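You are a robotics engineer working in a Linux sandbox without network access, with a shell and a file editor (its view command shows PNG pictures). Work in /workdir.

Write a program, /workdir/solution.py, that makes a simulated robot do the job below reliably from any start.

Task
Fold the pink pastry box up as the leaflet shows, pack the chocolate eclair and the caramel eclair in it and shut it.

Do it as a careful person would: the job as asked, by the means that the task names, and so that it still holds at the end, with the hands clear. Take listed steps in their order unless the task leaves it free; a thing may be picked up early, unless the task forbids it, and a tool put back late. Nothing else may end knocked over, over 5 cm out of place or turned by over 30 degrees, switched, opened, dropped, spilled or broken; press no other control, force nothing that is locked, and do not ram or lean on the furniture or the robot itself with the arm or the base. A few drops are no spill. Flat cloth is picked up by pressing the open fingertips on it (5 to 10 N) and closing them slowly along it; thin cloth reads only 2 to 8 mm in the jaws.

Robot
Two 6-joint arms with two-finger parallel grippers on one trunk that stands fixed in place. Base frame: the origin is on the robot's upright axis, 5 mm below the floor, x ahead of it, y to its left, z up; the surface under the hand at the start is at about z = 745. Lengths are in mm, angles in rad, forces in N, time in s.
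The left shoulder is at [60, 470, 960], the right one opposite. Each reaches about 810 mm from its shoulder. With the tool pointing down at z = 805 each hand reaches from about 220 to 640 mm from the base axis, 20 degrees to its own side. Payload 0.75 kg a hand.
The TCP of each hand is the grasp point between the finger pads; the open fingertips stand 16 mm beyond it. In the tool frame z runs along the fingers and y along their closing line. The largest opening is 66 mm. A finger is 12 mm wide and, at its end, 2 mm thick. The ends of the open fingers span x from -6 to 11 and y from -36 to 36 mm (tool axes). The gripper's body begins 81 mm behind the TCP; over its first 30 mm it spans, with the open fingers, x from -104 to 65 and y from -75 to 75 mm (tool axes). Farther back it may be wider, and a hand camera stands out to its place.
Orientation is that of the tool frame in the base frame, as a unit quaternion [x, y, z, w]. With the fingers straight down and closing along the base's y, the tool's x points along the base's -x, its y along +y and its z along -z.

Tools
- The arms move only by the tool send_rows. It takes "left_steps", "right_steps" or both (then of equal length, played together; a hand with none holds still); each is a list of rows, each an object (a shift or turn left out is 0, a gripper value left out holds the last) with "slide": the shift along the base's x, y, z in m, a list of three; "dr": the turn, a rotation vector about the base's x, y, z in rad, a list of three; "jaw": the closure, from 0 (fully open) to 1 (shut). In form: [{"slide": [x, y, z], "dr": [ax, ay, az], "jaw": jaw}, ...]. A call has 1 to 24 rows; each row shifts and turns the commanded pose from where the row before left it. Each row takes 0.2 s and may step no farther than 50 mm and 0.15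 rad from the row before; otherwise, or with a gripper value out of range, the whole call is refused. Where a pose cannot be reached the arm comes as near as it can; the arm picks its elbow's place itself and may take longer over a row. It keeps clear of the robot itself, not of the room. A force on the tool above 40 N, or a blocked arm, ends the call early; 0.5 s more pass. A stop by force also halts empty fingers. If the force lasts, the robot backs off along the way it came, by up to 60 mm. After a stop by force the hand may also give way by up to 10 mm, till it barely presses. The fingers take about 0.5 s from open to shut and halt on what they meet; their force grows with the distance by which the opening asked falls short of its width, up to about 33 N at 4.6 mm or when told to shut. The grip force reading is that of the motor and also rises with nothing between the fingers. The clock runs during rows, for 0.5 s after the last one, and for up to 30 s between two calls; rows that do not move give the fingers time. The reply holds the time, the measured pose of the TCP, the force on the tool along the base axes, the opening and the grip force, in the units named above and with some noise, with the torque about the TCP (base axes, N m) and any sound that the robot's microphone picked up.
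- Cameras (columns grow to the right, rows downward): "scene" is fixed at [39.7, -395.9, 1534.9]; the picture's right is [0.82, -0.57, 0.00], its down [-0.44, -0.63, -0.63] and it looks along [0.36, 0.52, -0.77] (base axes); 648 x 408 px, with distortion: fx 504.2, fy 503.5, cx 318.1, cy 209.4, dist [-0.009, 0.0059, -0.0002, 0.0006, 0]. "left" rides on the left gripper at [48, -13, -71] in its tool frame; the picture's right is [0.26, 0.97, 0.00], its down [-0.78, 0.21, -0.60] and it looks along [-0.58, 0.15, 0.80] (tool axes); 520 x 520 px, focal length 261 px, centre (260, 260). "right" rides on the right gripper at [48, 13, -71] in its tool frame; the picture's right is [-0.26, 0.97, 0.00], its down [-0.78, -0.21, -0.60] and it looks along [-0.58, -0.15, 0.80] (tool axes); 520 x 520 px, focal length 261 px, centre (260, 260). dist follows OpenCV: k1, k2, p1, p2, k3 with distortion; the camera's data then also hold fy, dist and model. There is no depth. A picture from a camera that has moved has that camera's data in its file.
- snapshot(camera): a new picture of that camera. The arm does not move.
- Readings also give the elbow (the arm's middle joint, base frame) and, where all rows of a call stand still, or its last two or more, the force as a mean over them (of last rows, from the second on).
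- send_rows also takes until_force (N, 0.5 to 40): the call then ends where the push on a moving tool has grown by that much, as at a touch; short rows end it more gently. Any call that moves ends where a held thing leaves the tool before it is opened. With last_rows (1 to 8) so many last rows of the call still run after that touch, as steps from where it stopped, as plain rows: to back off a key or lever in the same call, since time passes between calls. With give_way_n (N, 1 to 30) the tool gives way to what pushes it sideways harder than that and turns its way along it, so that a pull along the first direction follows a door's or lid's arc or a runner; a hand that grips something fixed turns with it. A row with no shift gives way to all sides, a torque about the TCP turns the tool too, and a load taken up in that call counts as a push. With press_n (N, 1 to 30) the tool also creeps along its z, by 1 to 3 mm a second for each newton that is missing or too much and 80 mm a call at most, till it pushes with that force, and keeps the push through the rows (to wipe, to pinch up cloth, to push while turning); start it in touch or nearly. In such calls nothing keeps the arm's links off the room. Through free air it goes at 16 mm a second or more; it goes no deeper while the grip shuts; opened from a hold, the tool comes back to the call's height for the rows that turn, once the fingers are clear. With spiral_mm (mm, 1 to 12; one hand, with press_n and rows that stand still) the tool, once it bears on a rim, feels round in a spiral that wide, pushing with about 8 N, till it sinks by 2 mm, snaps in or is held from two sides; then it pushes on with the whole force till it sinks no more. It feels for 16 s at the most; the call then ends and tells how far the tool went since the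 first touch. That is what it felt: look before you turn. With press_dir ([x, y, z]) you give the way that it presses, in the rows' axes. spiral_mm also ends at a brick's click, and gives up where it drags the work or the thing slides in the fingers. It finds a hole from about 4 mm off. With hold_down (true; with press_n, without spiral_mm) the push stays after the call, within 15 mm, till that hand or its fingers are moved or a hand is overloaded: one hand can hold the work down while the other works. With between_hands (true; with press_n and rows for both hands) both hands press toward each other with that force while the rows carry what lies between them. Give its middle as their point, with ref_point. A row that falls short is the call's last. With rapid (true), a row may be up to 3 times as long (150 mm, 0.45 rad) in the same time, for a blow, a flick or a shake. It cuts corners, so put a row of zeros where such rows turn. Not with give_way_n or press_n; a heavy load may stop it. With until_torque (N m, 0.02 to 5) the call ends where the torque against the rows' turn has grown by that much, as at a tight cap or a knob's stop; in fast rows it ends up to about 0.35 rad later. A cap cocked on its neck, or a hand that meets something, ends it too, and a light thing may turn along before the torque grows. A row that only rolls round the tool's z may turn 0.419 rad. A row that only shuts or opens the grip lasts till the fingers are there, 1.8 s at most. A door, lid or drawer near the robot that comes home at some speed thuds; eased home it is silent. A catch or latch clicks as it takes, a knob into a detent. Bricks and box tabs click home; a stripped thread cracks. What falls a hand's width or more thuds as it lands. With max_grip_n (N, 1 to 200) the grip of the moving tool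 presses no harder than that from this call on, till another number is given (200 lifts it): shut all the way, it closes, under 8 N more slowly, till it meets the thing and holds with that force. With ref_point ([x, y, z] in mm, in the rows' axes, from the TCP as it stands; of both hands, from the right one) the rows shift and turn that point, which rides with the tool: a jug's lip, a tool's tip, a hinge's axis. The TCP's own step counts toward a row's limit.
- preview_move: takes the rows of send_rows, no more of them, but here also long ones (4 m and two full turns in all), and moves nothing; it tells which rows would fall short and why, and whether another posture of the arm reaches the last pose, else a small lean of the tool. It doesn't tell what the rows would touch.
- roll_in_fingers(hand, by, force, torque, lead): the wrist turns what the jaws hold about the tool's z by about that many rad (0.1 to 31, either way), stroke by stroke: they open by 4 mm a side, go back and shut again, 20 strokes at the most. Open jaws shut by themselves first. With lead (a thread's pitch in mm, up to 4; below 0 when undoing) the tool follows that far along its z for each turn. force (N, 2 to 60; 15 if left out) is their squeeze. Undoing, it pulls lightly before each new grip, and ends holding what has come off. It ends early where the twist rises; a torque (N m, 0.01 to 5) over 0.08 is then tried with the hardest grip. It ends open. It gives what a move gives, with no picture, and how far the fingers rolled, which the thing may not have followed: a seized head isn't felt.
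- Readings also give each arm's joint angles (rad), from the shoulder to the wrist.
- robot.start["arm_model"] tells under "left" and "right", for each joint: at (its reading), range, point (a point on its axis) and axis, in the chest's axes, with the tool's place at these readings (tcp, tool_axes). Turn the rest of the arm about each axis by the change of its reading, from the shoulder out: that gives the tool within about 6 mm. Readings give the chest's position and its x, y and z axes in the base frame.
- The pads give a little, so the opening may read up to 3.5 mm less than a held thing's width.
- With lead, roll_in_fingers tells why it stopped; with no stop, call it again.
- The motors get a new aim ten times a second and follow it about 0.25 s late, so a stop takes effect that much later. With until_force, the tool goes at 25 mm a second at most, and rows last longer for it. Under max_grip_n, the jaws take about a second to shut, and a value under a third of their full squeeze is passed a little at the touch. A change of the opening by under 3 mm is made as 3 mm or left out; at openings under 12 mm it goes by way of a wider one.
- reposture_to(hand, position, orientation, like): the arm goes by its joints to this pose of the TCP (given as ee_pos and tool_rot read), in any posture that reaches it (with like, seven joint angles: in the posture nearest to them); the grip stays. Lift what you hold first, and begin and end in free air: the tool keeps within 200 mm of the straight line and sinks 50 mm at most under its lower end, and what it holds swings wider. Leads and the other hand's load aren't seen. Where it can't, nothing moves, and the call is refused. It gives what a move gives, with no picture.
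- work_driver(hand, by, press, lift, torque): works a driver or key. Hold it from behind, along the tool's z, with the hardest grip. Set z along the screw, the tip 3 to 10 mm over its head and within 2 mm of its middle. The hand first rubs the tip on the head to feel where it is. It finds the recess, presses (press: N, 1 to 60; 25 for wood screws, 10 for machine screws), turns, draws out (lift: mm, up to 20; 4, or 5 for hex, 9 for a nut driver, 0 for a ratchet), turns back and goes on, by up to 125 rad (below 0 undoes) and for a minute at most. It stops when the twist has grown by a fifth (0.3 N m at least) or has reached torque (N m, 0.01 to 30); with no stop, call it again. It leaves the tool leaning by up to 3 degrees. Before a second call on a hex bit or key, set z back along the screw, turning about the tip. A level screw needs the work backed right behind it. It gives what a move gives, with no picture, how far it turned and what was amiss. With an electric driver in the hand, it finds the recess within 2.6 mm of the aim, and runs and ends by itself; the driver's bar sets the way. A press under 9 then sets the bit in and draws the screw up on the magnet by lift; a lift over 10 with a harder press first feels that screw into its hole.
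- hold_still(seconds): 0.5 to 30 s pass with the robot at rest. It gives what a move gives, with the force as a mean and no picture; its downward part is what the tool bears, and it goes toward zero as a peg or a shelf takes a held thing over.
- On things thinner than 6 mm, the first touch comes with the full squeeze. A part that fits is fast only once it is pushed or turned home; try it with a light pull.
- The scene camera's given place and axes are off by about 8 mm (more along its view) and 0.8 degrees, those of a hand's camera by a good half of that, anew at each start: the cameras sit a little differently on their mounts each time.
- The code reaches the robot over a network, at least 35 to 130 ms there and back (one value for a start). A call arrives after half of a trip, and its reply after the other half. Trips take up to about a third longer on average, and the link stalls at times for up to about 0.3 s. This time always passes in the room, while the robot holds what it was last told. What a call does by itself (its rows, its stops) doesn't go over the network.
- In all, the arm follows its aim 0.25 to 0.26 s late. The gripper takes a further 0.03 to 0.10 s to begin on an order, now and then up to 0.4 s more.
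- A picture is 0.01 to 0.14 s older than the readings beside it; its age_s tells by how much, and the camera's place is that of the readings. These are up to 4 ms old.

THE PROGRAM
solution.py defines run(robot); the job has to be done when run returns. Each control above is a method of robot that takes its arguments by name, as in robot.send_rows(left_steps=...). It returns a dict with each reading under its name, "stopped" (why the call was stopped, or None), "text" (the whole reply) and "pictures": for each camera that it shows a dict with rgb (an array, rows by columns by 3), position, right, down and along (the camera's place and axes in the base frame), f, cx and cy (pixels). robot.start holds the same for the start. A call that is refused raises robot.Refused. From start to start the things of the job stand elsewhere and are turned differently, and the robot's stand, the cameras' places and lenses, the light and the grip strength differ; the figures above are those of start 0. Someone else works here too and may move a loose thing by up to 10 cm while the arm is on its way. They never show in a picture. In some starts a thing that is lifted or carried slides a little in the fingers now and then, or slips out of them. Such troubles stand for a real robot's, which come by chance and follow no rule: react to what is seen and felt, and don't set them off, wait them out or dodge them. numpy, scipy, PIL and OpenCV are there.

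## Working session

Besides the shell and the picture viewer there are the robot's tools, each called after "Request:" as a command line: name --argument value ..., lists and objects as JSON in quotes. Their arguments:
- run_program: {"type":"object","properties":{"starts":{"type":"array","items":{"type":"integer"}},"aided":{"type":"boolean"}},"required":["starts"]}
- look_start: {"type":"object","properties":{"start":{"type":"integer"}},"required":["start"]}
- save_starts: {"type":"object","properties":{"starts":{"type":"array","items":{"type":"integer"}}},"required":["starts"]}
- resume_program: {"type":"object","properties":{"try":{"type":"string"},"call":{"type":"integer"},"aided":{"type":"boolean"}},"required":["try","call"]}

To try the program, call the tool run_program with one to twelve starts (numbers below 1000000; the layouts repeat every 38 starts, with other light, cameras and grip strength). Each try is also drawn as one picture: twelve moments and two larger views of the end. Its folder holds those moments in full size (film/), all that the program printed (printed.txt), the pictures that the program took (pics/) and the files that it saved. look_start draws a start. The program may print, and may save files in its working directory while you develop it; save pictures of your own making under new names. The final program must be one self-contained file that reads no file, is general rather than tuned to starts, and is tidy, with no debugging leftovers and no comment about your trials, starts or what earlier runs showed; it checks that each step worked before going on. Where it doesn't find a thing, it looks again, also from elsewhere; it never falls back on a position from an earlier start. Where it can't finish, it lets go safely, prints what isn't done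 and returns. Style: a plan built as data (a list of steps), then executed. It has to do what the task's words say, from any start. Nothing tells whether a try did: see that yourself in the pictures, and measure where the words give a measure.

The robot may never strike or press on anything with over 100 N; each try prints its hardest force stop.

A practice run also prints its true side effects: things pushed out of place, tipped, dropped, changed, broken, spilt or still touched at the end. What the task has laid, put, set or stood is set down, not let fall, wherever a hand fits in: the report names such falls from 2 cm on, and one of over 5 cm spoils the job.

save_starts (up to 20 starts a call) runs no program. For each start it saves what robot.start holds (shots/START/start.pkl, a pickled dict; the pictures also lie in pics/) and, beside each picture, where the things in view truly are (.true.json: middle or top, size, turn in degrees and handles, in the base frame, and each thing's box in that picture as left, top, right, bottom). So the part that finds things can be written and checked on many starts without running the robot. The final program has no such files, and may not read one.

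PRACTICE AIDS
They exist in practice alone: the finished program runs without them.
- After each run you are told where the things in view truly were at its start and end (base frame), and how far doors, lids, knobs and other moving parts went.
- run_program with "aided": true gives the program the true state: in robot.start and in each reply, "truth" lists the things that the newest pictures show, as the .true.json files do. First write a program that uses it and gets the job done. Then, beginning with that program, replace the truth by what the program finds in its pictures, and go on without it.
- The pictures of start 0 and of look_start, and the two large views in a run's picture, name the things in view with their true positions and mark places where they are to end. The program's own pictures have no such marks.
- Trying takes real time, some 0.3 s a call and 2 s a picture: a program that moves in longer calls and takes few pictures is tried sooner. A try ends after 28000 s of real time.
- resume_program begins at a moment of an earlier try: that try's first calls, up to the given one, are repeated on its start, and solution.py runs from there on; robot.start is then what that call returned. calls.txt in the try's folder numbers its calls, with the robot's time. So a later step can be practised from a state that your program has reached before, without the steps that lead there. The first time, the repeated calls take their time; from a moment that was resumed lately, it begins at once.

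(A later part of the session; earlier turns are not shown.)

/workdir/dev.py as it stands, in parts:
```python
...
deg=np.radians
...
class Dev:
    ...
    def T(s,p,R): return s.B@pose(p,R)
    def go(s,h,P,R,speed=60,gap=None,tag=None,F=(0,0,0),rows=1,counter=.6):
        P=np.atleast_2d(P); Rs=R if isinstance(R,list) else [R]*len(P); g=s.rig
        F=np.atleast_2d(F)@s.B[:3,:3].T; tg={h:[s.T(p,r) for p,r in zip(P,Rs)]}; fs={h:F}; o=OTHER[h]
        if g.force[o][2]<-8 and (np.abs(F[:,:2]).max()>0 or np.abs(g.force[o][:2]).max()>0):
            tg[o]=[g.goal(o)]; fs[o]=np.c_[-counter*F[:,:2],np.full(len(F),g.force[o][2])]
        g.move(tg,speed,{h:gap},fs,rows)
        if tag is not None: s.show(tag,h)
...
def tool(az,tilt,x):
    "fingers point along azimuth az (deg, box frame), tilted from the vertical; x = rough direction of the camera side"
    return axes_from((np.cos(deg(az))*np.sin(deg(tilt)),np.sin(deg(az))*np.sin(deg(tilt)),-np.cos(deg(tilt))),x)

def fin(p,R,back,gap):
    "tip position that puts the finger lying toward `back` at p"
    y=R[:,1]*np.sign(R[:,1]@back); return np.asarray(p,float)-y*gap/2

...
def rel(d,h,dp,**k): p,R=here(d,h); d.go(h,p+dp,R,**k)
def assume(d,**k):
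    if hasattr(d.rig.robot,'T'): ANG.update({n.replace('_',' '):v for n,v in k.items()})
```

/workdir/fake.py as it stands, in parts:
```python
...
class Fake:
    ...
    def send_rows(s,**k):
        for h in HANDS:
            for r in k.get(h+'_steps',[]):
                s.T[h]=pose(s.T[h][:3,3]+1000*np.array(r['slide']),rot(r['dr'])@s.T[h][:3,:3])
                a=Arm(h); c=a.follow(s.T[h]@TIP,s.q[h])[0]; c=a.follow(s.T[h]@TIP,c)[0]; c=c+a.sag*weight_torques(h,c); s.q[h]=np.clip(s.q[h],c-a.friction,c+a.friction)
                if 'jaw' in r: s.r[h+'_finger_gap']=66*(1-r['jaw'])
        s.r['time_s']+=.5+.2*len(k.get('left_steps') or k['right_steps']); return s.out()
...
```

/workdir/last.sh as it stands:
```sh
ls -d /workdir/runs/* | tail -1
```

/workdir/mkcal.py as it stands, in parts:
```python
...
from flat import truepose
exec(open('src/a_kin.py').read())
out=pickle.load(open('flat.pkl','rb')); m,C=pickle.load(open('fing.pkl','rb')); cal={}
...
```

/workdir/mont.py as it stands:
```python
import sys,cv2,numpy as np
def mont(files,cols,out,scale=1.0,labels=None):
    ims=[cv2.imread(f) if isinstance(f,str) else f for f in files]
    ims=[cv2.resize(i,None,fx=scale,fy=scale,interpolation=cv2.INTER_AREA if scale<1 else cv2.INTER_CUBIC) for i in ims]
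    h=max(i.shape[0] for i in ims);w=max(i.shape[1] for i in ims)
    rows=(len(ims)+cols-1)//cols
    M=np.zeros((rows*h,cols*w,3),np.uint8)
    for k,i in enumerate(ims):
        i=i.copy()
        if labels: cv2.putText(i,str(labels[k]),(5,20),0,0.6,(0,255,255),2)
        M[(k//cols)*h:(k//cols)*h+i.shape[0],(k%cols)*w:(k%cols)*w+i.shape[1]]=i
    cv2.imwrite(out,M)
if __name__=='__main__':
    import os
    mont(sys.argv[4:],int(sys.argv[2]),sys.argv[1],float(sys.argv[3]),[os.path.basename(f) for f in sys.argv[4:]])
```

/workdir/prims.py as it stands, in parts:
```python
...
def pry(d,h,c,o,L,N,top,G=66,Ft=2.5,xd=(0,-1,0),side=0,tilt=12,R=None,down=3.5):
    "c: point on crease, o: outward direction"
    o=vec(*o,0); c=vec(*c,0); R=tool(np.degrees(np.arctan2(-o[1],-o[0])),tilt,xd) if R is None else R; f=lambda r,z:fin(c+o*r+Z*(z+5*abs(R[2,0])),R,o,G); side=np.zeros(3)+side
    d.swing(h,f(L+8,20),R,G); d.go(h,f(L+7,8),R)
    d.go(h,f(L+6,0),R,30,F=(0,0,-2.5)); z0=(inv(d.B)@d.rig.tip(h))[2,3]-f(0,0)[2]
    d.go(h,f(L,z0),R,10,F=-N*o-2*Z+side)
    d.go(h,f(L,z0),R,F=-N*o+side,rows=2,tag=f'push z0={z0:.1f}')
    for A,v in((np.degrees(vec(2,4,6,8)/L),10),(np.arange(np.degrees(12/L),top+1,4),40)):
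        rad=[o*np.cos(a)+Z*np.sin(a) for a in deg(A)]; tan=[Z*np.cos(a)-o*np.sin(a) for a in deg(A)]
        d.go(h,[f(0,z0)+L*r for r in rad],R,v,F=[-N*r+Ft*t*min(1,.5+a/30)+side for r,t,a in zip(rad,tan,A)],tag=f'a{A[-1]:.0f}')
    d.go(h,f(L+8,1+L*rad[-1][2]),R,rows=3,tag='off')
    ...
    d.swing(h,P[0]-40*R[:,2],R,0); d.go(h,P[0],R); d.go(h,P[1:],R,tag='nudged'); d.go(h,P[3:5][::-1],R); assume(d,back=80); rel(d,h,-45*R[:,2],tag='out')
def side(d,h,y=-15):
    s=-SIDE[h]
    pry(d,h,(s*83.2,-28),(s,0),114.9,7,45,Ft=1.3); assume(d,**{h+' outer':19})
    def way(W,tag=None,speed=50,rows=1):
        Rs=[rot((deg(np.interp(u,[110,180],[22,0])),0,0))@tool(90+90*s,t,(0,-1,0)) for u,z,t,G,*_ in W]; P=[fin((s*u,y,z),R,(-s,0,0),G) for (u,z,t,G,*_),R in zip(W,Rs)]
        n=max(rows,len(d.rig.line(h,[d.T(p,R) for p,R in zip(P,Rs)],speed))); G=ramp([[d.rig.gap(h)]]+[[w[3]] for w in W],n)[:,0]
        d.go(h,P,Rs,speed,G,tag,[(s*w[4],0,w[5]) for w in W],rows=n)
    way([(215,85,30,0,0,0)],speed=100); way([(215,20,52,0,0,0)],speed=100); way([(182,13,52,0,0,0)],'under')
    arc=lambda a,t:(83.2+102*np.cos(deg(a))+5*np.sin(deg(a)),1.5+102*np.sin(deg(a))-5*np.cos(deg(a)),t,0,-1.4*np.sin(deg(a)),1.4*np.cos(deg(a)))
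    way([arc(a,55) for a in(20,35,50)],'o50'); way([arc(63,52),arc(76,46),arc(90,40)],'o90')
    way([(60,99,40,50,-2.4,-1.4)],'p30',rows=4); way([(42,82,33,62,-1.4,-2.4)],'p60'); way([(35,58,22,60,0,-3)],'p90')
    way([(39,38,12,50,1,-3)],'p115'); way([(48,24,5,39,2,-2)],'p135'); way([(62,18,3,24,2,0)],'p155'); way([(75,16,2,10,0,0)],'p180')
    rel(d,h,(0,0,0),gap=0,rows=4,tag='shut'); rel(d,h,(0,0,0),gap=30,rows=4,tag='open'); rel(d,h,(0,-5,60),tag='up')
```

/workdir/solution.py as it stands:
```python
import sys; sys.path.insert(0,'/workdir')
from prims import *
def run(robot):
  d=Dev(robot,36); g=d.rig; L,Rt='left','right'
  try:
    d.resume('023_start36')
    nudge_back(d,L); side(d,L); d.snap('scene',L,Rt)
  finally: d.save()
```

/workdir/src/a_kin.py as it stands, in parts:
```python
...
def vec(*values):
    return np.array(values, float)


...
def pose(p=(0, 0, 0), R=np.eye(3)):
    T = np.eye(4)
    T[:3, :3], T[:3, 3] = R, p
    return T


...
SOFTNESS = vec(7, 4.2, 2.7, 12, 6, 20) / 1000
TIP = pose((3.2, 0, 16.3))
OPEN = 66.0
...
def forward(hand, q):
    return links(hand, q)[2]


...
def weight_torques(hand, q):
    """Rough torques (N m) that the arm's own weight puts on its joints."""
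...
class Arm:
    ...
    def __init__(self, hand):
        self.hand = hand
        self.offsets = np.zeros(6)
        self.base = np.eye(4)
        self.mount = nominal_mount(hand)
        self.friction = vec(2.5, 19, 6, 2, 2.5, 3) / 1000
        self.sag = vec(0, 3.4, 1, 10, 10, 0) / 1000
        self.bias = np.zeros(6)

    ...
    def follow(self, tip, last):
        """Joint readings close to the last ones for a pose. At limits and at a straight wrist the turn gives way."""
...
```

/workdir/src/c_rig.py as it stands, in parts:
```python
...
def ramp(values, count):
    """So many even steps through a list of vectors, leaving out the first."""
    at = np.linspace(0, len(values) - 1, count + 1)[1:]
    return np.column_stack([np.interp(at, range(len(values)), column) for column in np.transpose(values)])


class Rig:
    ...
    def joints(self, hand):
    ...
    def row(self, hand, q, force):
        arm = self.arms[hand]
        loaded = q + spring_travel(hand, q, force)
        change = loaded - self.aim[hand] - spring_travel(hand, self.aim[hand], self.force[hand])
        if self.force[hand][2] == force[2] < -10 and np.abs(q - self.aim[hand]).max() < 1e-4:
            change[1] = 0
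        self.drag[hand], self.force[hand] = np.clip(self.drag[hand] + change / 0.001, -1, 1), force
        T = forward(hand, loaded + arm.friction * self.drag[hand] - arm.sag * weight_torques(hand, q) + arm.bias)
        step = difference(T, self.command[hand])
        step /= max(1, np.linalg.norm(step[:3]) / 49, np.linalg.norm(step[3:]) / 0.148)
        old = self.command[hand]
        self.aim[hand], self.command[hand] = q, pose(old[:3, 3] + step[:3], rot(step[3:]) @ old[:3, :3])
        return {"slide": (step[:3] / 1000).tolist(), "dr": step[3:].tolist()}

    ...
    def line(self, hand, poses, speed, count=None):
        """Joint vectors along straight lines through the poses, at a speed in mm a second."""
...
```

Request:
resume_program --try "023_start36" --call 106 --aided true

```text
start 36: the program ran to its end; ended at 238 s after 32 calls; force stops 0; side effects: pastry box front is still touched; pastry box right front ear is still touched; picture: runs/025_start36/film.png
truly, at the start (base frame, mm): pink pastry box middle [356.0, 6.0, 735.0], turned -98.0 degrees; chocolate eclair middle [464.0, -342.0, 750.0], turned 168.0 degrees; pink pastry box inside top [360.0, 6.0, 736.0], turned -98.0 degrees; caramel eclair middle [477.0, -267.0, 750.0], turned 172.0 degrees; pink pastry box front wall middle [278.0, 16.0, 735.0], turned to 0.0 degrees (shut 90.0, open 0.0); pink pastry box back wall middle [435.0, -4.0, 735.0], turned to -0.0 degrees (shut 90.0, open 0.0); pink pastry box left outer wall middle [371.0, 116.0, 735.0], turned to -0.0 degrees (shut 90.0, open 0.0); pink pastry box left front ear middle [293.0, 118.0, 735.0], turned to -0.0 degrees (shut 90.0, open 0.0); pink pastry box left back ear middle [447.0, 97.0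, 735.0], turned to 0.0 degrees (shut 90.0, open 0.0); pink pastry box right outer wall middle [341.0, -104.0, 735.0], turned to -0.0 degrees (shut 90.0, open 0.0); pink pastry box left wall top middle [375.0, 147.0, 735.0], turned to -0.0 degrees (shut 90.0, open 0.0); pink pastry box right front ear middle [266.0, -85.0, 735.0], turned to -0.0 degrees (shut 90.0, open 0.0); pink pastry box right back ear middle [420.0, -106.0, 735.0], turned to 0.0 degrees (shut 90.0, open 0.0); pink pastry box right wall top middle [337.0, -135.0, 735.0], turned to -0.0 degrees (shut 90.0, open 0.0); pink pastry box left inner wall middle [379.0, 176.0, 735.0], turned to -0.0 degrees (shut 90.0, open 0.0); pink pastry box lid middle [511.0, -15.0, 735.0], turned to -0.0 degrees (shut 90.0, open 0.0)
truly, at the end (base frame, mm): pink pastry box middle [372.0, 40.0, 735.0], turned -95.0 degrees; chocolate eclair middle [464.0, -342.0, 750.0], turned 168.0 degrees; pink pastry box inside top [376.0, 40.0, 736.0], turned -95.0 degrees; caramel eclair middle [477.0, -267.0, 750.0], turned 172.0 degrees; pink pastry box front wall middle [320.0, 44.0, 762.0], turned to 88.9 degrees (shut 90.0, open 0.0); pink pastry box right front ear middle [336.0, -39.0, 761.0], turned to 85.4 degrees (shut 90.0, open 0.0); pink pastry box left front ear middle [349.0, 123.0, 761.0], turned to 87.7 degrees (shut 90.0, open 0.0); pink pastry box left back ear middle [413.0, 120.0, 765.0], turned to 81.4 degrees (shut 90.0, open 0.0); pink pastry box left lid wing middle [443.0, 125.0, 840.0], turned to 20.9 degrees (shut 90.0, open 0.0); pink pastry box right outer wall middle [363.0, -71.0, 735.0], turned to 0.4 degrees (shut 90.0, open 0.0); pink pastry box left outer wall middle [381.0, 151.0, 735.0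], turned to 0.3 degrees (shut 90.0, open 0.0); pink pastry box right back ear middle [400.0, -48.0, 764.0], turned to 76.0 degrees (shut 90.0, open 0.0); pink pastry box left wall top middle [384.0, 181.0, 735.0], turned to 0.7 degrees (shut 90.0, open 0.0); pink pastry box back wall middle [429.0, 35.0, 762.0], turned to 78.9 degrees (shut 90.0, open 0.0); pink pastry box right wall top middle [360.0, -101.0, 735.0], turned to 0.2 degrees (shut 90.0, open 0.0); pink pastry box lid middle [442.0, 34.0, 838.0], turned to 1.3 degrees (shut 90.0, open 0.0)
truly, parts that move: pink pastry box front wall turns from 90 (shut) to 0 (open) degrees: 0 at the start, 0 to 89.2 on the way, 88.9 at the end; pink pastry box back wall turns from 90 (shut) to 0 (open) degrees: -0 at the start, -0 to 92.7 on the way, 78.9 at the end; pink pastry box left outer wall turns from 90 (shut) to 0 (open) degrees: -0 at the start, -0 to 1.4 on the way, 0.3 at the end; pink pastry box left front ear turns from 90 (shut) to 0 (open) degrees: -0 at the start, -0 to 89.3 on the way, 87.7 at the end; pink pastry box left back ear turns from 90 (shut) to 0 (open) degrees: 0 at the start, 0 to 81.5 on the way, 81.4 at the end; pink pastry box right outer wall turns from 90 (shut) to 0 (open) degrees: -0 at the start, -0 to 0.6 on the way, 0.4 at the end; pink pastry box left wall top turns from 90 (shut) to 0 (open) degrees: -0 at the start, -0 to 2.7 on the way, 0.7 at the end; pink pastry box right front ear turns from 90 (shut) to 0 (open) degrees: -0 at the start, -0 to 86 on the way, 85.4 at the end
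```

```bash
cd /workdir && D=$(./last.sh); cat $D/out.txt; tail -4 $D/calls.txt | cut -c1-50; python3 mont.py v/a.png 3 0.7 $(ls $D/pics/*.png | tail -3)
```

```text
nudged t=200 l[-106.3 31.8 117.7] e[-1.5 1.6 1.5] F[0 7 -4] g0 box[0 0 2] -95/0 B=93 F=89 lbe=82 lfe=88 lid=3 lw=29 rbe=76 rfe=86
out t=203 l[-143.4 67.1 139.7] e[0.4 0.5 0 ] F[2 6 -2] g0 B=79 lw=21
push z0=0.9 t=210 l[-164.9 -27.4 9.9] e[0.9 0.6 2.1] F[-7 3 -3] g66
a4 t=211 l[-164.3 -26.8 17 ] e[1.3 1.2 1.3] F[-5 0 -3] g66 li=2 lt=3
a46 t=214 l[-126.8 -30.9 89 ] e[4 -2.9 -1.4] F[-0 -1 -4] g66
off t=216 l[-173.5 -27.1 91.9] e[0.4 0.9 1.4] F[3 5 -2] g66
under t=220 l[-183.1 -15 12.9] e[-1.1 0 -0.1] F[-1 -4 3] g0
o50 t=222 l[-152.7 -14 79.2] e[-0.1 1 2.7] F[0 4 -4] g0
o90 t=224 l[-87.9 -15.5 105.3] e[0.3 -0.5 1.8] F[-1 -2 -5] g0
p30 t=225 l[-79 -11.4 81.8] e[0.1 -2.4 -2.3] F[-3 -3 3] g50
p60 t=226 l[-68.9 -10.5 63.2] e[-0.9 -1.8 -3.2] F[-3 -3 2] g62
p90 t=228 l[-65.8 -12 43.1] e[-3 -1.2 -4.5] F[-3 -2 3] g59
p115 t=230 l[-68.2 -13.2 28.7] e[-4.8 -0.2 -4.5] F[-4 -4 3] g50
p135 t=231 l[-72.7 -13.3 18.9] e[-5.3 1.1 -3.5] F[-4 -4 2] g39
p155 t=232 l[-78.2 -13.2 16.2] e[-4.2 1.6 -1.2] F[-4 -3 2] g24
p180 t=233 l[-81.6 -14.7 15 ] e[-1.6 0.2 -0.8] F[3 4 -3] g10
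shut t=235 l[-79.9 -15.5 14.9] e[0.1 -0.6 -0.9] F[9 5 0] g2
open t=236 l[-81.3 -16.4 14.6] e[-1.3 -1.4 -1.2] F[3 2 -4] g30
up t=238 l[-81 -19 76.5] e[-1 0.9 0.7] F[-1 0 -4] g30
135 238.0 s send_rows
136 238.1 s snapshot
137 238.2 s snapshot
138 238.2 s snapshot
```

```bash
cd /workdir && cat > fric.py <<'E'
from dev import *
import collections
D=collections.defaultdict(list)
for f in sorted(glob.glob('runs/0*/calls.pkl')):
    st=int(f.split('start')[1].split('/')[0]); C=pickle.load(open(f,'rb'))
    if int(f[5:8])<int(sys.argv[1]): continue
    for a,c in zip(C,C[1:]):
        for h in HANDS:
            if len(c)>4 and (np.abs(c[4][h]).max()>0 or np.abs(a[4][h]).max()>0): continue
            if np.abs(c[2][h]-a[2][h]).max()<.02: continue
            g=Rig.__new__(Rig); g.reply=c[0]; q=g.joints(h); qc=Arm(h).follow(c[1][h]@TIP,c[2][h])[0]; qc=Arm(h).follow(c[1][h]@TIP,qc)[0]
            if np.abs(qc-q).max()<.06: D[st,h].append((qc-q,c[3][h],weight_torques(h,q),q))
for k,v in D.items():
    e,s,t,q=map(np.array,zip(*v)); print(k,len(e))
    for j in range(6):
        m=np.abs(s[:,j])==1; A=np.c_[s[m,j],s[m,j]*np.abs(t[m,j]),t[m,j],np.ones(m.sum())]; y=e[m,j]*1000
        x=least_squares(lambda x:np.r_[A@x-y,.02*x],np.zeros(4),loss='soft_l1').x; print('  ',j,x,'res',np.percentile(np.abs(A@x-y),[50,90]),'tau',t[m,j].min().round(1),t[m,j].max().round(1))
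E
python3 fric.py 12
```

```text
(36, 'left') 184
   0 [3.92 0.   0.   0.29] res [1.58 5.78] tau 0.0 0.0
   1 [15.74  0.48 -2.21 -6.22] res [1.28 4.78] tau 5.0 9.3
   2 [ 4.02  1.38  0.69 -6.04] res [2.38 7.03] tau 1.0 3.4
   3 [ -0.32  13.14 -10.08   2.82] res [ 4.35 12.25] tau -0.4 0.2
   4 [  4.85  -5.23 -12.87  -1.05] res [2.99 7.8 ] tau -0.5 0.4
   5 [  0.32  47.3  -23.75  -2.52] res [ 4.85 12.48] tau -0.1 0.1
(36, 'right') 47
   0 [ 1.98 -0.    0.    0.96] res [1.07 3.63] tau 0.0 0.0
   1 [ 9.38  1.58 -2.81 -3.36] res [1.25 4.9 ] tau 4.0 8.6
   2 [ 0.34  2.61 -1.23 -3.16] res [1.72 5.1 ] tau 1.9 3.2
   3 [  8.17 -19.41   6.03   0.34] res [ 7.9  15.65] tau -0.2 0.1
   4 [ 5.31  3.28 -2.95  0.11] res [1.83 5.15] tau -0.2 0.5
   5 [  12.9  -123.46   -0.99    3.03] res [ 6.12 17.8 ] tau -0.1 0.1
(4, 'right') 7
   0 [ 2.42  0.    0.   -1.41] res [1.35 2.96] tau 0.0 0.0
   1 [10.32  1.58 -2.23 -7.79] res [0.49 1.95] tau 3.9 8.5
   2 [ 6.77 -0.11 -4.92  6.18] res [0.67 5.32] tau 1.9 3.2
   3 [   2.31   26.44 -177.87   -9.79] res [2.86 9.88] tau -0.1 -0.0
   4 [ 13.39 -37.15 -14.05   2.73] res [1.95 3.94] tau -0.5 0.2
   5 [   9.96 -165.94   72.79   -3.34] res [ 0.94 10.33] tau 0.0 0.1
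(4, 'left') 11
   0 [2.84 0.   0.   0.85] res [1.22 2.29] tau 0.0 0.0
   1 [ 5.23  2.29 -3.09 -3.58] res [0.54 3.4 ] tau 6.7 9.0
   2 [15.38 -3.27  0.79 -7.14] res [1.65 9.1 ] tau 1.6 3.3
   3 [ 0.86 25.05 -0.45  0.24] res [0.95 3.38] tau -0.3 -0.0
   4 [ 6.03 -4.5  -5.68 -1.47] res [1.47 4.38] tau -0.5 0.1
   5 [  6.14  -1.54 -39.47   2.5 ] res [0.81 3.86] tau -0.0 0.1
(7, 'right') 7
   0 [ 3.13 -0.    0.   -0.68] res [0.69 1.08] tau 0.0 0.0
   1 [13.35  1.02 -3.65  2.76] res [0.7  3.43] tau 3.4 8.4
   2 [ 8.81  0.16 -5.8  12.24] res [0.86 5.45] tau 2.0 3.1
   3 [ -15.25  164.25 -164.99    4.87] res [1.46 7.85] tau -0.1 0.1
   4 [ 6.72 -3.2   4.12 -4.08] res [0.95 2.39] tau 0.2 0.4
   5 [  -7.24   -3.04 -531.82    8.21] res [11.51 18.34] tau 0.0 0.0
(7, 'left') 11
   0 [ 3.22  0.    0.   -0.21] res [0.45 0.86] tau 0.0 0.0
   1 [ 21.15   0.12  -1.46 -15.82] res [1.   5.59] tau 7.6 9.5
   2 [28.01 -7.38 -3.45  0.76] res [1.69 6.51] tau 2.1 3.5
   3 [ 0.94  4.58 -1.28  2.38] res [0.85 1.37] tau -0.4 -0.1
   4 [ 6.31 -8.65 -1.62  1.24] res [1.53 5.13] tau -0.5 0.1
   5 [  4.01 -15.54  17.87   0.09] res [1.93 6.05] tau 0.0 0.1
```

```bash
cd /workdir && python3 - <<'E'
s=open('src/a_kin.py').read()
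s=s.replace("self.friction = vec(2.5, 19, 6, 2, 2.5, 3) / 1000","self.friction = vec(2.7, 10, 2.5, 2.5, 4, 3) / 1000").replace("self.sag = vec(0, 3.4, 1, 10, 10, 0) / 1000","self.sag = vec(0, 3.25, 1.8, 10, 8, 0) / 1000")
s=s.replace("TIP = pose(","LOAD_FRICTION = vec(0, 1.25, 1.7, 0, 0, 0) / 1000\nTIP = pose(",1)
open('src/a_kin.py','w').write(s)
s=open('src/c_rig.py').read()
s=s.replace("        T = forward(hand, loaded + arm.friction * self.drag[hand] - arm.sag * weight_torques(hand, q) + arm.bias)","        weight = weight_torques(hand, q)\n        T = forward(hand, loaded + (arm.friction + LOAD_FRICTION * np.abs(weight)) * self.drag[hand] - arm.sag * weight + arm.bias)")
open('src/c_rig.py','w').write(s)
s=open('fake.py').read()
s=s.replace("s.q[h]=np.clip(s.q[h],c-a.friction,c+a.friction)","fr=a.friction+LOAD_FRICTION*np.abs(weight_torques(h,c)); s.q[h]=np.clip(s.q[h],c-fr,c+fr)")
open('fake.py','w').write(s)
s=open('prims.py').read()
s=s.replace("""    d.go(h,f(L,z0),R,10,F=-N*o-2*Z+side)
    d.go(h,f(L,z0),R,F=-N*o+side,rows=2,tag=f'push z0={z0:.1f}')
""","""    d.go(h,f(L,z0),R,10,F=-(N+3)*o-3*Z+side,tag=f'push z0={z0:.1f}')
""").replace("114.9,7,45,Ft=1.3","114.9,5,45,Ft=1.5")
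open('prims.py','w').write(s)
import pickle
print({k:list(v) for k,v in pickle.load(open('cal.pkl','rb')).items() if isinstance(k,tuple)}[36,'left'])
E
python3 fake.py 36 188.8 | tail -3
```

```text
['offsets', 'base', 'mount']

last: up t=232 l[-80.1 -20 75.8] e[-0.1 -0.1 -0 ] F[0 1 0] g30
```

Request:
resume_program --try "023_start36" --call 106 --aided true

```text
start 36: the program ran to its end; ended at 238 s after 31 calls; force stops 0; side effects: pastry box front is still touched; pastry box right front ear is still touched; picture: runs/026_start36/film.png
truly, at the start (base frame, mm): pink pastry box middle [356.0, 6.0, 735.0], turned -98.0 degrees; chocolate eclair middle [464.0, -342.0, 750.0], turned 168.0 degrees; pink pastry box inside top [360.0, 6.0, 736.0], turned -98.0 degrees; caramel eclair middle [477.0, -267.0, 750.0], turned 172.0 degrees; pink pastry box front wall middle [278.0, 16.0, 735.0], turned to 0.0 degrees (shut 90.0, open 0.0); pink pastry box back wall middle [435.0, -4.0, 735.0], turned to -0.0 degrees (shut 90.0, open 0.0); pink pastry box left outer wall middle [371.0, 116.0, 735.0], turned to -0.0 degrees (shut 90.0, open 0.0); pink pastry box left front ear middle [293.0, 118.0, 735.0], turned to -0.0 degrees (shut 90.0, open 0.0); pink pastry box left back ear middle [447.0, 97.0, 735.0], turned to 0.0 degrees (shut 90.0, open 0.0); pink pastry box right outer wall middle [341.0, -104.0, 735.0], turned to -0.0 degrees (shut 90.0, open 0.0); pink pastry box left wall top middle [375.0, 147.0, 735.0], turned to -0.0 degrees (shut 90.0, open 0.0); pink pastry box right front ear middle [266.0, -85.0, 735.0], turned to -0.0 degrees (shut 90.0, open 0.0); pink pastry box right back ear middle [420.0, -106.0, 735.0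], turned to 0.0 degrees (shut 90.0, open 0.0); pink pastry box right wall top middle [337.0, -135.0, 735.0], turned to -0.0 degrees (shut 90.0, open 0.0); pink pastry box left inner wall middle [379.0, 176.0, 735.0], turned to -0.0 degrees (shut 90.0, open 0.0); pink pastry box lid middle [511.0, -15.0, 735.0], turned to -0.0 degrees (shut 90.0, open 0.0)
truly, at the end (base frame, mm): pink pastry box middle [372.0, 40.0, 735.0], turned -94.0 degrees; chocolate eclair middle [464.0, -342.0, 750.0], turned 168.0 degrees; pink pastry box inside top [376.0, 40.0, 736.0], turned -94.0 degrees; caramel eclair middle [477.0, -267.0, 750.0], turned 172.0 degrees; pink pastry box front wall middle [320.0, 44.0, 762.0], turned to 88.8 degrees (shut 90.0, open 0.0); pink pastry box right front ear middle [336.0, -39.0, 761.0], turned to 85.5 degrees (shut 90.0, open 0.0); pink pastry box left front ear middle [348.0, 123.0, 761.0], turned to 87.7 degrees (shut 90.0, open 0.0); pink pastry box left back ear middle [413.0, 121.0, 765.0], turned to 81.4 degrees (shut 90.0, open 0.0); pink pastry box left lid wing middle [442.0, 126.0, 840.0], turned to 20.9 degrees (shut 90.0, open 0.0); pink pastry box right outer wall middle [363.0, -70.0, 735.0], turned to 0.4 degrees (shut 90.0, open 0.0); pink pastry box left outer wall middle [380.0, 151.0, 735.0], turned to 0.3 degrees (shut 90.0, open 0.0); pink pastry box right back ear middle [400.0, -47.0, 764.0], turned to 76.0 degrees (shut 90.0, open 0.0); pink pastry box left wall top middle [383.0, 182.0, 735.0], turned to -0.3 degrees (shut 90.0, open 0.0); pink pastry box back wall middle [428.0, 36.0, 762.0], turned to 78.9 degrees (shut 90.0, open 0.0); pink pastry box right wall top middle [361.0, -101.0, 735.0], turned to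 0.2 degrees (shut 90.0, open 0.0); pink pastry box lid middle [442.0, 35.0, 838.0], turned to 1.3 degrees (shut 90.0, open 0.0)
truly, parts that move: pink pastry box front wall turns from 90 (shut) to 0 (open) degrees: 0 at the start, 0 to 89 on the way, 88.8 at the end; pink pastry box back wall turns from 90 (shut) to 0 (open) degrees: -0 at the start, -0 to 92.7 on the way, 78.9 at the end; pink pastry box left outer wall turns from 90 (shut) to 0 (open) degrees: -0 at the start, -0 to 2.8 on the way, 0.3 at the end; pink pastry box left front ear turns from 90 (shut) to 0 (open) degrees: -0 at the start, -0 to 89.9 on the way, 87.7 at the end; pink pastry box left back ear turns from 90 (shut) to 0 (open) degrees: 0 at the start, 0 to 81.5 on the way, 81.4 at the end; pink pastry box right outer wall turns from 90 (shut) to 0 (open) degrees: -0 at the start, -0 to 0.6 on the way, 0.4 at the end; pink pastry box left wall top turns from 90 (shut) to 0 (open) degrees: -0 at the start, -0.3 to 1.4 on the way, -0.3 at the end; pink pastry box right front ear turns from 90 (shut) to 0 (open) degrees: -0 at the start, -0 to 86 on the way, 85.5 at the end
```

```bash
cd /workdir && D=$(./last.sh); cat $D/out.txt; tail -4 $D/calls.txt | cut -c1-50; python3 mont.py v/a.png 3 0.7 $(ls $D/pics/*.png | tail -3)
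```

```text
nudged t=200 l[-106.6 32.3 117.2] e[-1.8 2.2 1 ] F[0 7 -4] g0 box[0 0 2] -95/0 B=93 F=89 lbe=82 lfe=88 lid=2 lw=29 rbe=76 rfe=86
out t=203 l[-143.3 66.8 139.4] e[0.5 0.2 -0.3] F[2 6 -2] g0 B=79 lw=21
push z0=0.8 t=209 l[-165.3 -29.6 7.8] e[0.5 -1.6 0.2] F[-10 -4 5] g66
a4 t=210 l[-165.2 -29.1 16.1] e[0.4 -1.1 0.4] F[-4 -1 -4] g66 lo=3
a46 t=213 l[-127.1 -29.7 90.1] e[3.7 -1.7 -0.2] F[-1 -1 -3] g66 lo=0
off t=215 l[-173.7 -27.4 91 ] e[0.1 0.6 0.6] F[3 6 -2] g66
under t=218 l[-183.4 -14.5 12.8] e[-1.4 0.5 -0.2] F[-1 -3 3] g0
o50 t=221 l[-153.3 -14.9 78 ] e[-0.7 0.1 1.6] F[-0 6 -5] g0
o90 t=223 l[-87.8 -15 104.7] e[0.4 0 1.2] F[-0 0 -3] g0
p30 t=224 l[-79.3 -10.2 83.1] e[-0.2 -1.2 -1 ] F[-3 -3 2] g50
p60 t=226 l[-68.8 -9.9 63.7] e[-0.8 -1.2 -2.6] F[-3 -3 3] g62
p90 t=227 l[-65.1 -11.4 44.6] e[-2.3 -0.6 -3 ] F[-4 -2 3] g59
p115 t=229 l[-67.3 -12.6 29.4] e[-3.9 0.5 -3.7] F[-4 -4 2] g50
p135 t=230 l[-72.4 -14.1 19.4] e[-5 0.3 -3 ] F[-4 -3 2] g39
p155 t=231 l[-77.3 -13.1 16.3] e[-3.3 1.7 -1.2] F[-5 -2 2] g24
p180 t=232 l[-82.1 -15.5 14.5] e[-2.1 -0.6 -1.3] F[4 4 -4] g10
shut t=234 l[-80 -16.4 14.5] e[0 -1.5 -1.3] F[8 5 -0] g2 lfe=90
open t=236 l[-80.7 -16.7 14.2] e[-0.7 -1.8 -1.6] F[2 3 -3] g30 lfe=88
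up t=237 l[-80.5 -20.5 75.9] e[-0.5 -0.5 0.1] F[-1 0 -5] g30
134 237.4 s send_rows
135 237.4 s snapshot
136 237.5 s snapshot
137 237.6 s snapshot
```

```bash
cd /workdir && grep -n "pry(" runs/01[4-7]*/solution.py | cut -c1-150; grep -hE " [lr][oti]=[0-9]{2}" runs/01[3-7]*/out.txt | cut -c1-150 | head -8
```

```text
runs/014_start36/solution.py:3:def pry(d,h,hx,L,y,N,top,G=66):
runs/014_start36/solution.py:21:    pry(d,'left',80,47.3,-74,9,45)
runs/015_start36/solution.py:3:def pry(d,h,hx,L,y,N,top,G=66):
runs/015_start36/solution.py:21:    pry(d,'left',80,47.3,-74,9,45)
runs/016_start36/solution.py:11:    pry(d,'left',80,47.3,-74,9,45)
a15 t=18 l[-160.6 -23.8 31.8] e[-9 1.2 -2.1] F[-9 -1 -1] g66 box[-1 -0 2] -98/0 li=13 lt=13
a20 t=19 l[-155.8 -23.9 41.1] e[-7.3 1.1 -1.3] F[-7 -1 -2] g66 box[-1 -0 2] -98/0 li=21 lt=16
a25 t=20 l[-148.9 -23.9 50.7] e[-4.4 1.1 0.1] F[-4 -1 -3] g66 box[-1 -0 2] -98/0 li=30 lo=1 lt=17
a30 t=21 l[-141 -24.8 58.6] e[-1.1 0.2 0.2] F[-1 1 -4] g66 box[-1 -0 2] -98/0 li=10 lt=1
a35 t=22 l[-134.2 -24.7 66 ] e[0.5 0.3 0.4] F[-0 -0 -3] g66 box[-1 -0 2] -98/0 li=10 lt=1
a40 t=22 l[-128.7 -24.8 72.9] e[0.1 0.2 0.5] F[0 -0 -4] g66 box[-1 -0 2] -98/0 li=10 lt=1
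a45 t=24 l[-122.6 -24.6 79.4] e[-0.1 0.4 0.8] F[-0 1 -5] g66 box[-1 -0 2] -98/0 li=10 lt=1
a50 t=24 l[-115.3 -24.5 84.7] e[0.3 0.5 0.5] F[-1 -0 -3] g66 box[-1 -0 2] -98/0 li=10 lt=1
```

```bash
cd /workdir && python3 - <<'E'
s=open('prims.py').read()
s=s.replace("pry(d,h,(s*83.2,-28),(s,0),114.9,5,45,Ft=1.5); assume(d,**{h+' outer':19})","pry(d,h,(s*141.7,-28),(s,0),56.4,8,75,Ft=2.3); assume(d,**{h+' top':30})")
a=s.index("    way([(215,85"); b=s.index("    way([(39,38")
s=s[:a]+'''    way([(205,60,30,0,0,0)],speed=100,rows=4); way([(212,20,52,0,0,0)],speed=100); way([(186,13,52,0,0,0)],'under')
    def arc(a,t,G,f=38):
        a,b=deg(a),deg(a+f); return 83.2+57*np.cos(a)+44*np.cos(b)+4*np.sin(b),1.5+57*np.sin(a)+44*np.sin(b)-4*np.cos(b),t,G,-1.6*np.sin(b),1.6*np.cos(b)
    way([arc(a,52,0) for a in(0,15,30)],'o30'); way([arc(45,50,25),arc(60,47,50),arc(75,43,62),arc(90,40,62)],'o90')
    way([(42,82,33,62,-1.4,-2.4)],'p60'); way([(35,58,22,60,0,-3)],'p90')
'''+s[b:]
open('prims.py','w').write(s)
E
python3 fake.py 36 188.8 | tail -3
```

```text
last: up t=230 l[-80.1 -20 75.8] e[-0.1 -0.1 -0 ] F[0 1 0] g30
```

Request:
resume_program --try "023_start36" --call 106 --aided true

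```text
start 36: the program ran to its end; ended at 235 s after 30 calls; force stops 0; side effects: pastry box front is still touched; pastry box right front ear is still touched; picture: runs/027_start36/film.png
truly, at the start (base frame, mm): pink pastry box middle [356.0, 6.0, 735.0], turned -98.0 degrees; chocolate eclair middle [464.0, -342.0, 750.0], turned 168.0 degrees; pink pastry box inside top [360.0, 6.0, 736.0], turned -98.0 degrees; caramel eclair middle [477.0, -267.0, 750.0], turned 172.0 degrees; pink pastry box front wall middle [278.0, 16.0, 735.0], turned to 0.0 degrees (shut 90.0, open 0.0); pink pastry box back wall middle [435.0, -4.0, 735.0], turned to -0.0 degrees (shut 90.0, open 0.0); pink pastry box left outer wall middle [371.0, 116.0, 735.0], turned to -0.0 degrees (shut 90.0, open 0.0); pink pastry box left front ear middle [293.0, 118.0, 735.0], turned to -0.0 degrees (shut 90.0, open 0.0); pink pastry box left back ear middle [447.0, 97.0, 735.0], turned to 0.0 degrees (shut 90.0, open 0.0); pink pastry box right outer wall middle [341.0, -104.0, 735.0], turned to -0.0 degrees (shut 90.0, open 0.0); pink pastry box left wall top middle [375.0, 147.0, 735.0], turned to -0.0 degrees (shut 90.0, open 0.0); pink pastry box right front ear middle [266.0, -85.0, 735.0], turned to -0.0 degrees (shut 90.0, open 0.0); pink pastry box right back ear middle [420.0, -106.0, 735.0], turned to 0.0 degrees (shut 90.0, open 0.0); pink pastry box right wall top middle [337.0, -135.0, 735.0], turned to -0.0 degrees (shut 90.0, open 0.0); pink pastry box left inner wall middle [379.0, 176.0, 735.0], turned to -0.0 degrees (shut 90.0, open 0.0); pink pastry box lid middle [511.0, -15.0, 735.0], turned to -0.0 degrees (shut 90.0, open 0.0)
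truly, at the end (base frame, mm): pink pastry box middle [372.0, 40.0, 735.0], turned -95.0 degrees; chocolate eclair middle [464.0, -342.0, 750.0], turned 168.0 degrees; pink pastry box inside top [376.0, 40.0, 736.0], turned -95.0 degrees; caramel eclair middle [477.0, -267.0, 750.0], turned 172.0 degrees; pink pastry box front wall middle [320.0, 44.0, 762.0], turned to 88.8 degrees (shut 90.0, open 0.0); pink pastry box right front ear middle [336.0, -39.0, 761.0], turned to 85.5 degrees (shut 90.0, open 0.0); pink pastry box left front ear middle [349.0, 123.0, 761.0], turned to 87.7 degrees (shut 90.0, open 0.0); pink pastry box left back ear middle [413.0, 121.0, 765.0], turned to 81.4 degrees (shut 90.0, open 0.0); pink pastry box left lid wing middle [442.0, 126.0, 840.0], turned to 20.9 degrees (shut 90.0, open 0.0); pink pastry box left outer wall middle [380.0, 151.0, 736.0], turned to 2.5 degrees (shut 90.0, open 0.0); pink pastry box right outer wall middle [363.0, -70.0, 735.0], turned to 0.4 degrees (shut 90.0, open 0.0); pink pastry box right back ear middle [400.0, -47.0, 764.0], turned to 76.0 degrees (shut 90.0, open 0.0); pink pastry box left inner wall middle [384.0, 195.0, 763.0], turned to 63.1 degrees (shut 90.0, open 0.0); pink pastry box left wall top middle [383.0, 182.0, 737.0], turned to 3.3 degrees (shut 90.0, open 0.0); pink pastry box back wall middle [428.0, 36.0, 762.0], turned to 78.9 degrees (shut 90.0, open 0.0); pink pastry box right wall top middle [361.0, -101.0, 735.0], turned to 0.2 degrees (shut 90.0, open 0.0)
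truly, parts that move: pink pastry box front wall turns from 90 (shut) to 0 (open) degrees: 0 at the start, 0 to 89.2 on the way, 88.8 at the end; pink pastry box back wall turns from 90 (shut) to 0 (open) degrees: -0 at the start, -0 to 92.7 on the way, 78.9 at the end; pink pastry box left outer wall turns from 90 (shut) to 0 (open) degrees: -0 at the start, -0 to 17.1 on the way, 2.5 at the end; pink pastry box left front ear turns from 90 (shut) to 0 (open) degrees: -0 at the start, -0 to 89.5 on the way, 87.7 at the end; pink pastry box left back ear turns from 90 (shut) to 0 (open) degrees: 0 at the start, 0 to 81.5 on the way, 81.4 at the end; pink pastry box right outer wall turns from 90 (shut) to 0 (open) degrees: -0 at the start, -0 to 0.6 on the way, 0.4 at the end; pink pastry box left wall top turns from 90 (shut) to 0 (open) degrees: -0 at the start, -0 to 14.6 on the way, 3.3 at the end; pink pastry box right front ear turns from 90 (shut) to 0 (open) degrees: -0 at the start, -0 to 86 on the way, 85.5 at the end
```

```bash
cd /workdir && D=$(./last.sh); cat $D/out.txt; tail -4 $D/calls.txt | cut -c1-50; python3 mont.py v/a.png 3 0.7 $(ls $D/pics/*.png | tail -3)
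```

```text
nudged t=200 l[-106.9 32.3 117.2] e[-2.1 2.2 1 ] F[0 7 -4] g0 box[0 0 2] -95/0 B=93 F=89 lbe=82 lfe=88 lid=2 lw=29 rbe=76 rfe=86
out t=203 l[-143.6 67.2 139.7] e[0.1 0.7 -0 ] F[2 6 -2] g0 B=79 lw=21
push z0=0.9 t=209 l[-165 -30.6 8.5] e[0.8 -2.6 0.8] F[-12 -4 0] g66
a8 t=210 l[-164.7 -29.1 15.6] e[0.6 -1.1 -0.2] F[-9 -0 -4] g66 lo=2
a72 t=212 l[-127.5 -29 60.6] e[-0.8 -1 -0.8] F[-7 -5 8] g66 li=63 lo=-0 lt=11
off t=214 l[-173.5 -27.5 61.8] e[0.3 0.5 0.2] F[3 4 -2] g66 li=28 lt=2
under t=218 l[-187.3 -15.3 13 ] e[-1.3 -0.3 0 ] F[-1 -4 4] g0
o30 t=220 l[-153.1 -14.3 69.8] e[-0.3 0.7 0.5] F[-1 5 -5] g0 li=52 lo=16 lt=11
o90 t=222 l[-84.3 -7.5 75.6] e[-1.3 0.1 -1.5] F[-5 -4 2] g63 li=105 lt=15
p60 t=223 l[-69.7 -9 63.7] e[-1.7 -0.3 -2.6] F[-5 -5 2] g63 li=124 lo=12
p90 t=225 l[-64.5 -11.1 44.2] e[-1.6 -0.3 -3.4] F[-3 -3 4] g59 li=63 lo=2 lt=3
p115 t=227 l[-67.2 -13.5 29 ] e[-3.7 -0.4 -4.2] F[-4 -2 2] g50
p135 t=228 l[-71.8 -13.5 18.9] e[-4.4 0.9 -3.5] F[-4 -3 2] g39
p155 t=229 l[-77.1 -13 17.1] e[-3.2 1.8 -0.3] F[-4 -4 3] g24
p180 t=230 l[-82.2 -15.4 14.8] e[-2.2 -0.5 -1.1] F[4 3 -3] g10
shut t=231 l[-80 -17 14.7] e[-0 -2 -1.1] F[7 3 0] g2
open t=233 l[-80.3 -17 14.7] e[-0.3 -2.1 -1.1] F[3 1 -4] g30
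up t=235 l[-80 -19.3 76.3] e[-0 0.6 0.5] F[-0 -1 -3] g30
133 234.8 s send_rows
134 234.8 s snapshot
135 234.9 s snapshot
136 235.0 s snapshot
```

```bash
cd /workdir && python3 - <<'E'
s=open('prims.py').read()
s=s[:s.index("def side(")]+'''def side(d,h,y=-15):
    s=-SIDE[h]
    pry(d,h,(s*144,-28),(s,0),54.1,8,75,Ft=2.3); assume(d,**{h+' inner':30})
    def way(W,tag=None,speed=50,rows=1):
        Rs=[rot((deg(np.interp(u,[90,150],[22,0])),0,0))@tool(90+90*s,t,(0,-1,0)) for f,u,z,t,G,*_ in W]; P=[fin((s*u,y,z),R,(f*s,0,0),G) for (f,u,z,t,G,*_),R in zip(W,Rs)]
        n=max(rows,len(d.rig.line(h,[d.T(p,R) for p,R in zip(P,Rs)],speed))); G=ramp([[d.rig.gap(h)]]+[[w[4]] for w in W],n)[:,0]
        d.go(h,P,Rs,speed,G,tag,[(s*w[5],0,w[6]) for w in W],rows=n)
    way([(1,210,45,35,50,0,0)],speed=100,rows=4); way([(1,205,10,55,50,0,0)],speed=100); way([(1,165,5,55,50,0,0)],'under')
    def arc(a,t,G,f=38):
        a,b=deg(a),deg(a+f); return 1,83.2+62*np.cos(a)+20*np.cos(b)+2*np.sin(b),1.5+62*np.sin(a)+20*np.sin(b)-2*np.cos(b),t,G,-2*np.sin(b),2*np.cos(b)
    way([arc(a,55,50) for a in(0,15,30)],'o30'); way([arc(a,55,50) for a in(45,60)],'o60'); way([arc(a,55,50) for a in(75,90)],'o90')
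    way([(1,56,77,50,40,-1,-3)],'p65'); way([(1,50,77,35,0,-1,-2.5)],rows=3); way([(-1,44,77,10,0,-1,-2.5)],'p72'); way([(-1,44,77,10,60,-1,-2.5)],'opened',rows=6)
    way([(-1,40,60,10,56,0,-2.5)],'p95'); way([(-1,45,42,8,46,1,-2.5)],'p120'); way([(-1,56,27,4,33,1.5,-2)],'p145'); way([(-1,74,20,2,12,0,0)],'p170')
    rel(d,h,(0,0,0),gap=0,rows=4,tag='shut'); rel(d,h,(0,0,0),F=(0,0,-12),rows=3,tag='down'); rel(d,h,(0,0,0),rows=2)
    rel(d,h,(0,0,0),gap=30,rows=4,tag='open'); rel(d,h,(0,-10,60),tag='up')
'''
open('prims.py','w').write(s)
E
python3 fake.py 36 188.8 | tail -3
```

```text
last: up t=236 l[-80.3 -25.1 79.7] e[-0.3 -0.2 -0.1] F[0 1 0] g30
```

Request:
resume_program --try "023_start36" --call 106 --aided true

```text
start 36: the program crashed; ended at 234 s after 27 calls; force stops 0; side effects: pastry box front is still touched; pastry box left side is still touched; pastry box left inner is still touched; pastry box right front ear is still touched; picture: runs/028_start36/film.png
truly, at the start (base frame, mm): pink pastry box middle [356.0, 6.0, 735.0], turned -98.0 degrees; chocolate eclair middle [464.0, -342.0, 750.0], turned 168.0 degrees; pink pastry box inside top [360.0, 6.0, 736.0], turned -98.0 degrees; caramel eclair middle [477.0, -267.0, 750.0], turned 172.0 degrees; pink pastry box front wall middle [278.0, 16.0, 735.0], turned to 0.0 degrees (shut 90.0, open 0.0); pink pastry box back wall middle [435.0, -4.0, 735.0], turned to -0.0 degrees (shut 90.0, open 0.0); pink pastry box left outer wall middle [371.0, 116.0, 735.0], turned to -0.0 degrees (shut 90.0, open 0.0); pink pastry box left front ear middle [293.0, 118.0, 735.0], turned to -0.0 degrees (shut 90.0, open 0.0); pink pastry box left back ear middle [447.0,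 97.0, 735.0], turned to 0.0 degrees (shut 90.0, open 0.0); pink pastry box right outer wall middle [341.0, -104.0, 735.0], turned to -0.0 degrees (shut 90.0, open 0.0); pink pastry box left wall top middle [375.0, 147.0, 735.0], turned to -0.0 degrees (shut 90.0, open 0.0); pink pastry box right front ear middle [266.0, -85.0, 735.0], turned to -0.0 degrees (shut 90.0, open 0.0); pink pastry box right back ear middle [420.0, -106.0, 735.0], turned to 0.0 degrees (shut 90.0, open 0.0); pink pastry box right wall top middle [337.0, -135.0, 735.0], turned to -0.0 degrees (shut 90.0, open 0.0); pink pastry box left inner wall middle [379.0, 176.0, 735.0], turned to -0.0 degrees (shut 90.0, open 0.0); pink pastry box lid middle [511.0, -15.0, 735.0], turned to -0.0 degrees (shut 90.0, open 0.0)
truly, at the end (base frame, mm): pink pastry box middle [372.0, 40.0, 735.0], turned -95.0 degrees; chocolate eclair middle [464.0, -342.0, 750.0], turned 168.0 degrees; pink pastry box inside top [376.0, 40.0, 736.0], turned -95.0 degrees; caramel eclair middle [477.0, -267.0, 750.0], turned 172.0 degrees; pink pastry box left inner wall middle [379.0, 115.0, 767.0], turned to 122.7 degrees (shut 90.0, open 0.0); pink pastry box left front ear middle [350.0, 122.0, 761.0], turned to 90.1 degrees (shut 90.0, open 0.0); pink pastry box left outer wall middle [379.0, 123.0, 762.0], turned to 90.5 degrees (shut 90.0, open 0.0); pink pastry box left wall top middle [379.0, 120.0, 792.0], turned to 51.6 degrees (shut 90.0, open 0.0); pink pastry box front wall middle [321.0, 44.0, 762.0], turned to 88.9 degrees (shut 90.0, open 0.0); pink pastry box right front ear middle [336.0, -39.0, 761.0], turned to 85.2 degrees (shut 90.0, open 0.0); pink pastry box left back ear middle [414.0, 117.0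, 765.0], turned to 89.9 degrees (shut 90.0, open 0.0); pink pastry box right outer wall middle [363.0, -71.0, 735.0], turned to 0.4 degrees (shut 90.0, open 0.0); pink pastry box right back ear middle [400.0, -48.0, 765.0], turned to 76.0 degrees (shut 90.0, open 0.0); pink pastry box left lid wing middle [444.0, 125.0, 840.0], turned to 20.9 degrees (shut 90.0, open 0.0); pink pastry box back wall middle [429.0, 35.0, 762.0], turned to 78.6 degrees (shut 90.0, open 0.0); pink pastry box right wall top middle [360.0, -102.0, 735.0], turned to 0.2 degrees (shut 90.0, open 0.0)
truly, parts that move: pink pastry box front wall turns from 90 (shut) to 0 (open) degrees: 0 at the start, 0 to 89 on the way, 88.9 at the end; pink pastry box back wall turns from 90 (shut) to 0 (open) degrees: -0 at the start, -0 to 92.7 on the way, 78.6 at the end; pink pastry box left outer wall turns from 90 (shut) to 0 (open) degrees: -0 at the start, -0.1 to 90.5 on the way, 90.5 at the end; pink pastry box left front ear turns from 90 (shut) to 0 (open) degrees: -0 at the start, -0 to 90.1 on the way, 90.1 at the end; pink pastry box left back ear turns from 90 (shut) to 0 (open) degrees: 0 at the start, 0 to 90.2 on the way, 89.9 at the end; pink pastry box right outer wall turns from 90 (shut) to 0 (open) degrees: -0 at the start, -0 to 0.6 on the way, 0.4 at the end; pink pastry box left wall top turns from 90 (shut) to 0 (open) degrees: -0 at the start, -0 to 51.6 on the way, 51.6 at the end; pink pastry box right front ear turns from 90 (shut) to 0 (open) degrees: -0 at the start, -0 to 86 on the way, 85.2 at the end
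Traceback (most recent call last):
  File "solution.py", line 7, in run
    nudge_back(d,L); side(d,L); d.snap('scene',L,Rt)
                     ~~~~^^^^^
  File "/workdir/prims.py", line 46, in side
    way([(-1,40,60,10,56,0,-2.5)],'p95'); way([(-1,45,42,8,46,1,-2.5)],'p120'); way([(-1,56,27,4,33,1.5,-2)],'p145'); way([(-1,74,20,2,12,0,0)],'p170')
                                                                                                                      ~~~^^^^^^^^^^^^^^^^^^^^^^^^^^^^^^
  File "/workdir/prims.py", line 40, in way
    d.go(h,P,Rs,speed,G,tag,[(s*w[5],0,w[6]) for w in W],rows=n)
    ~~~~^^^^^^^^^^^^^^^^^^^^^^^^^^^^^^^^^^^^^^^^^^^^^^^^^^^^^^^^
  File "/workdir/dev.py", line 51, in go
    g.move(tg,speed,{h:gap},fs,rows)
    ~~~~~~^^^^^^^^^^^^^^^^^^^^^^^^^^
  File "/workdir/src/c_rig.py", line 115, in move
    self.play({hand: self.line(hand, poses, speed, count) for hand, poses in targets.items()}, gaps, forces)
    ~~~~~~~~~^^^^^^^^^^^^^^^^^^^^^^^^^^^^^^^^^^^^^^^^^^^^^^^^^^^^^^^^^^^^^^^^^^^^^^^^^^^^^^^^^^^^^^^^^^^^^^^
  File "/workdir/dev.py", line 75, in play
    _play(g,paths,gaps,forces,**kw)
    ~~~~~^^^^^^^^^^^^^^^^^^^^^^^^^^
  File "/workdir/src/c_rig.py", line 94, in play
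    raise Failure("a move was stopped: " + str(self.reply["stopped"]))
dev.Failure: a move was stopped: stopped in row 1 (left hand): the held thing left the tool; the commanded pose is now the measured one
```

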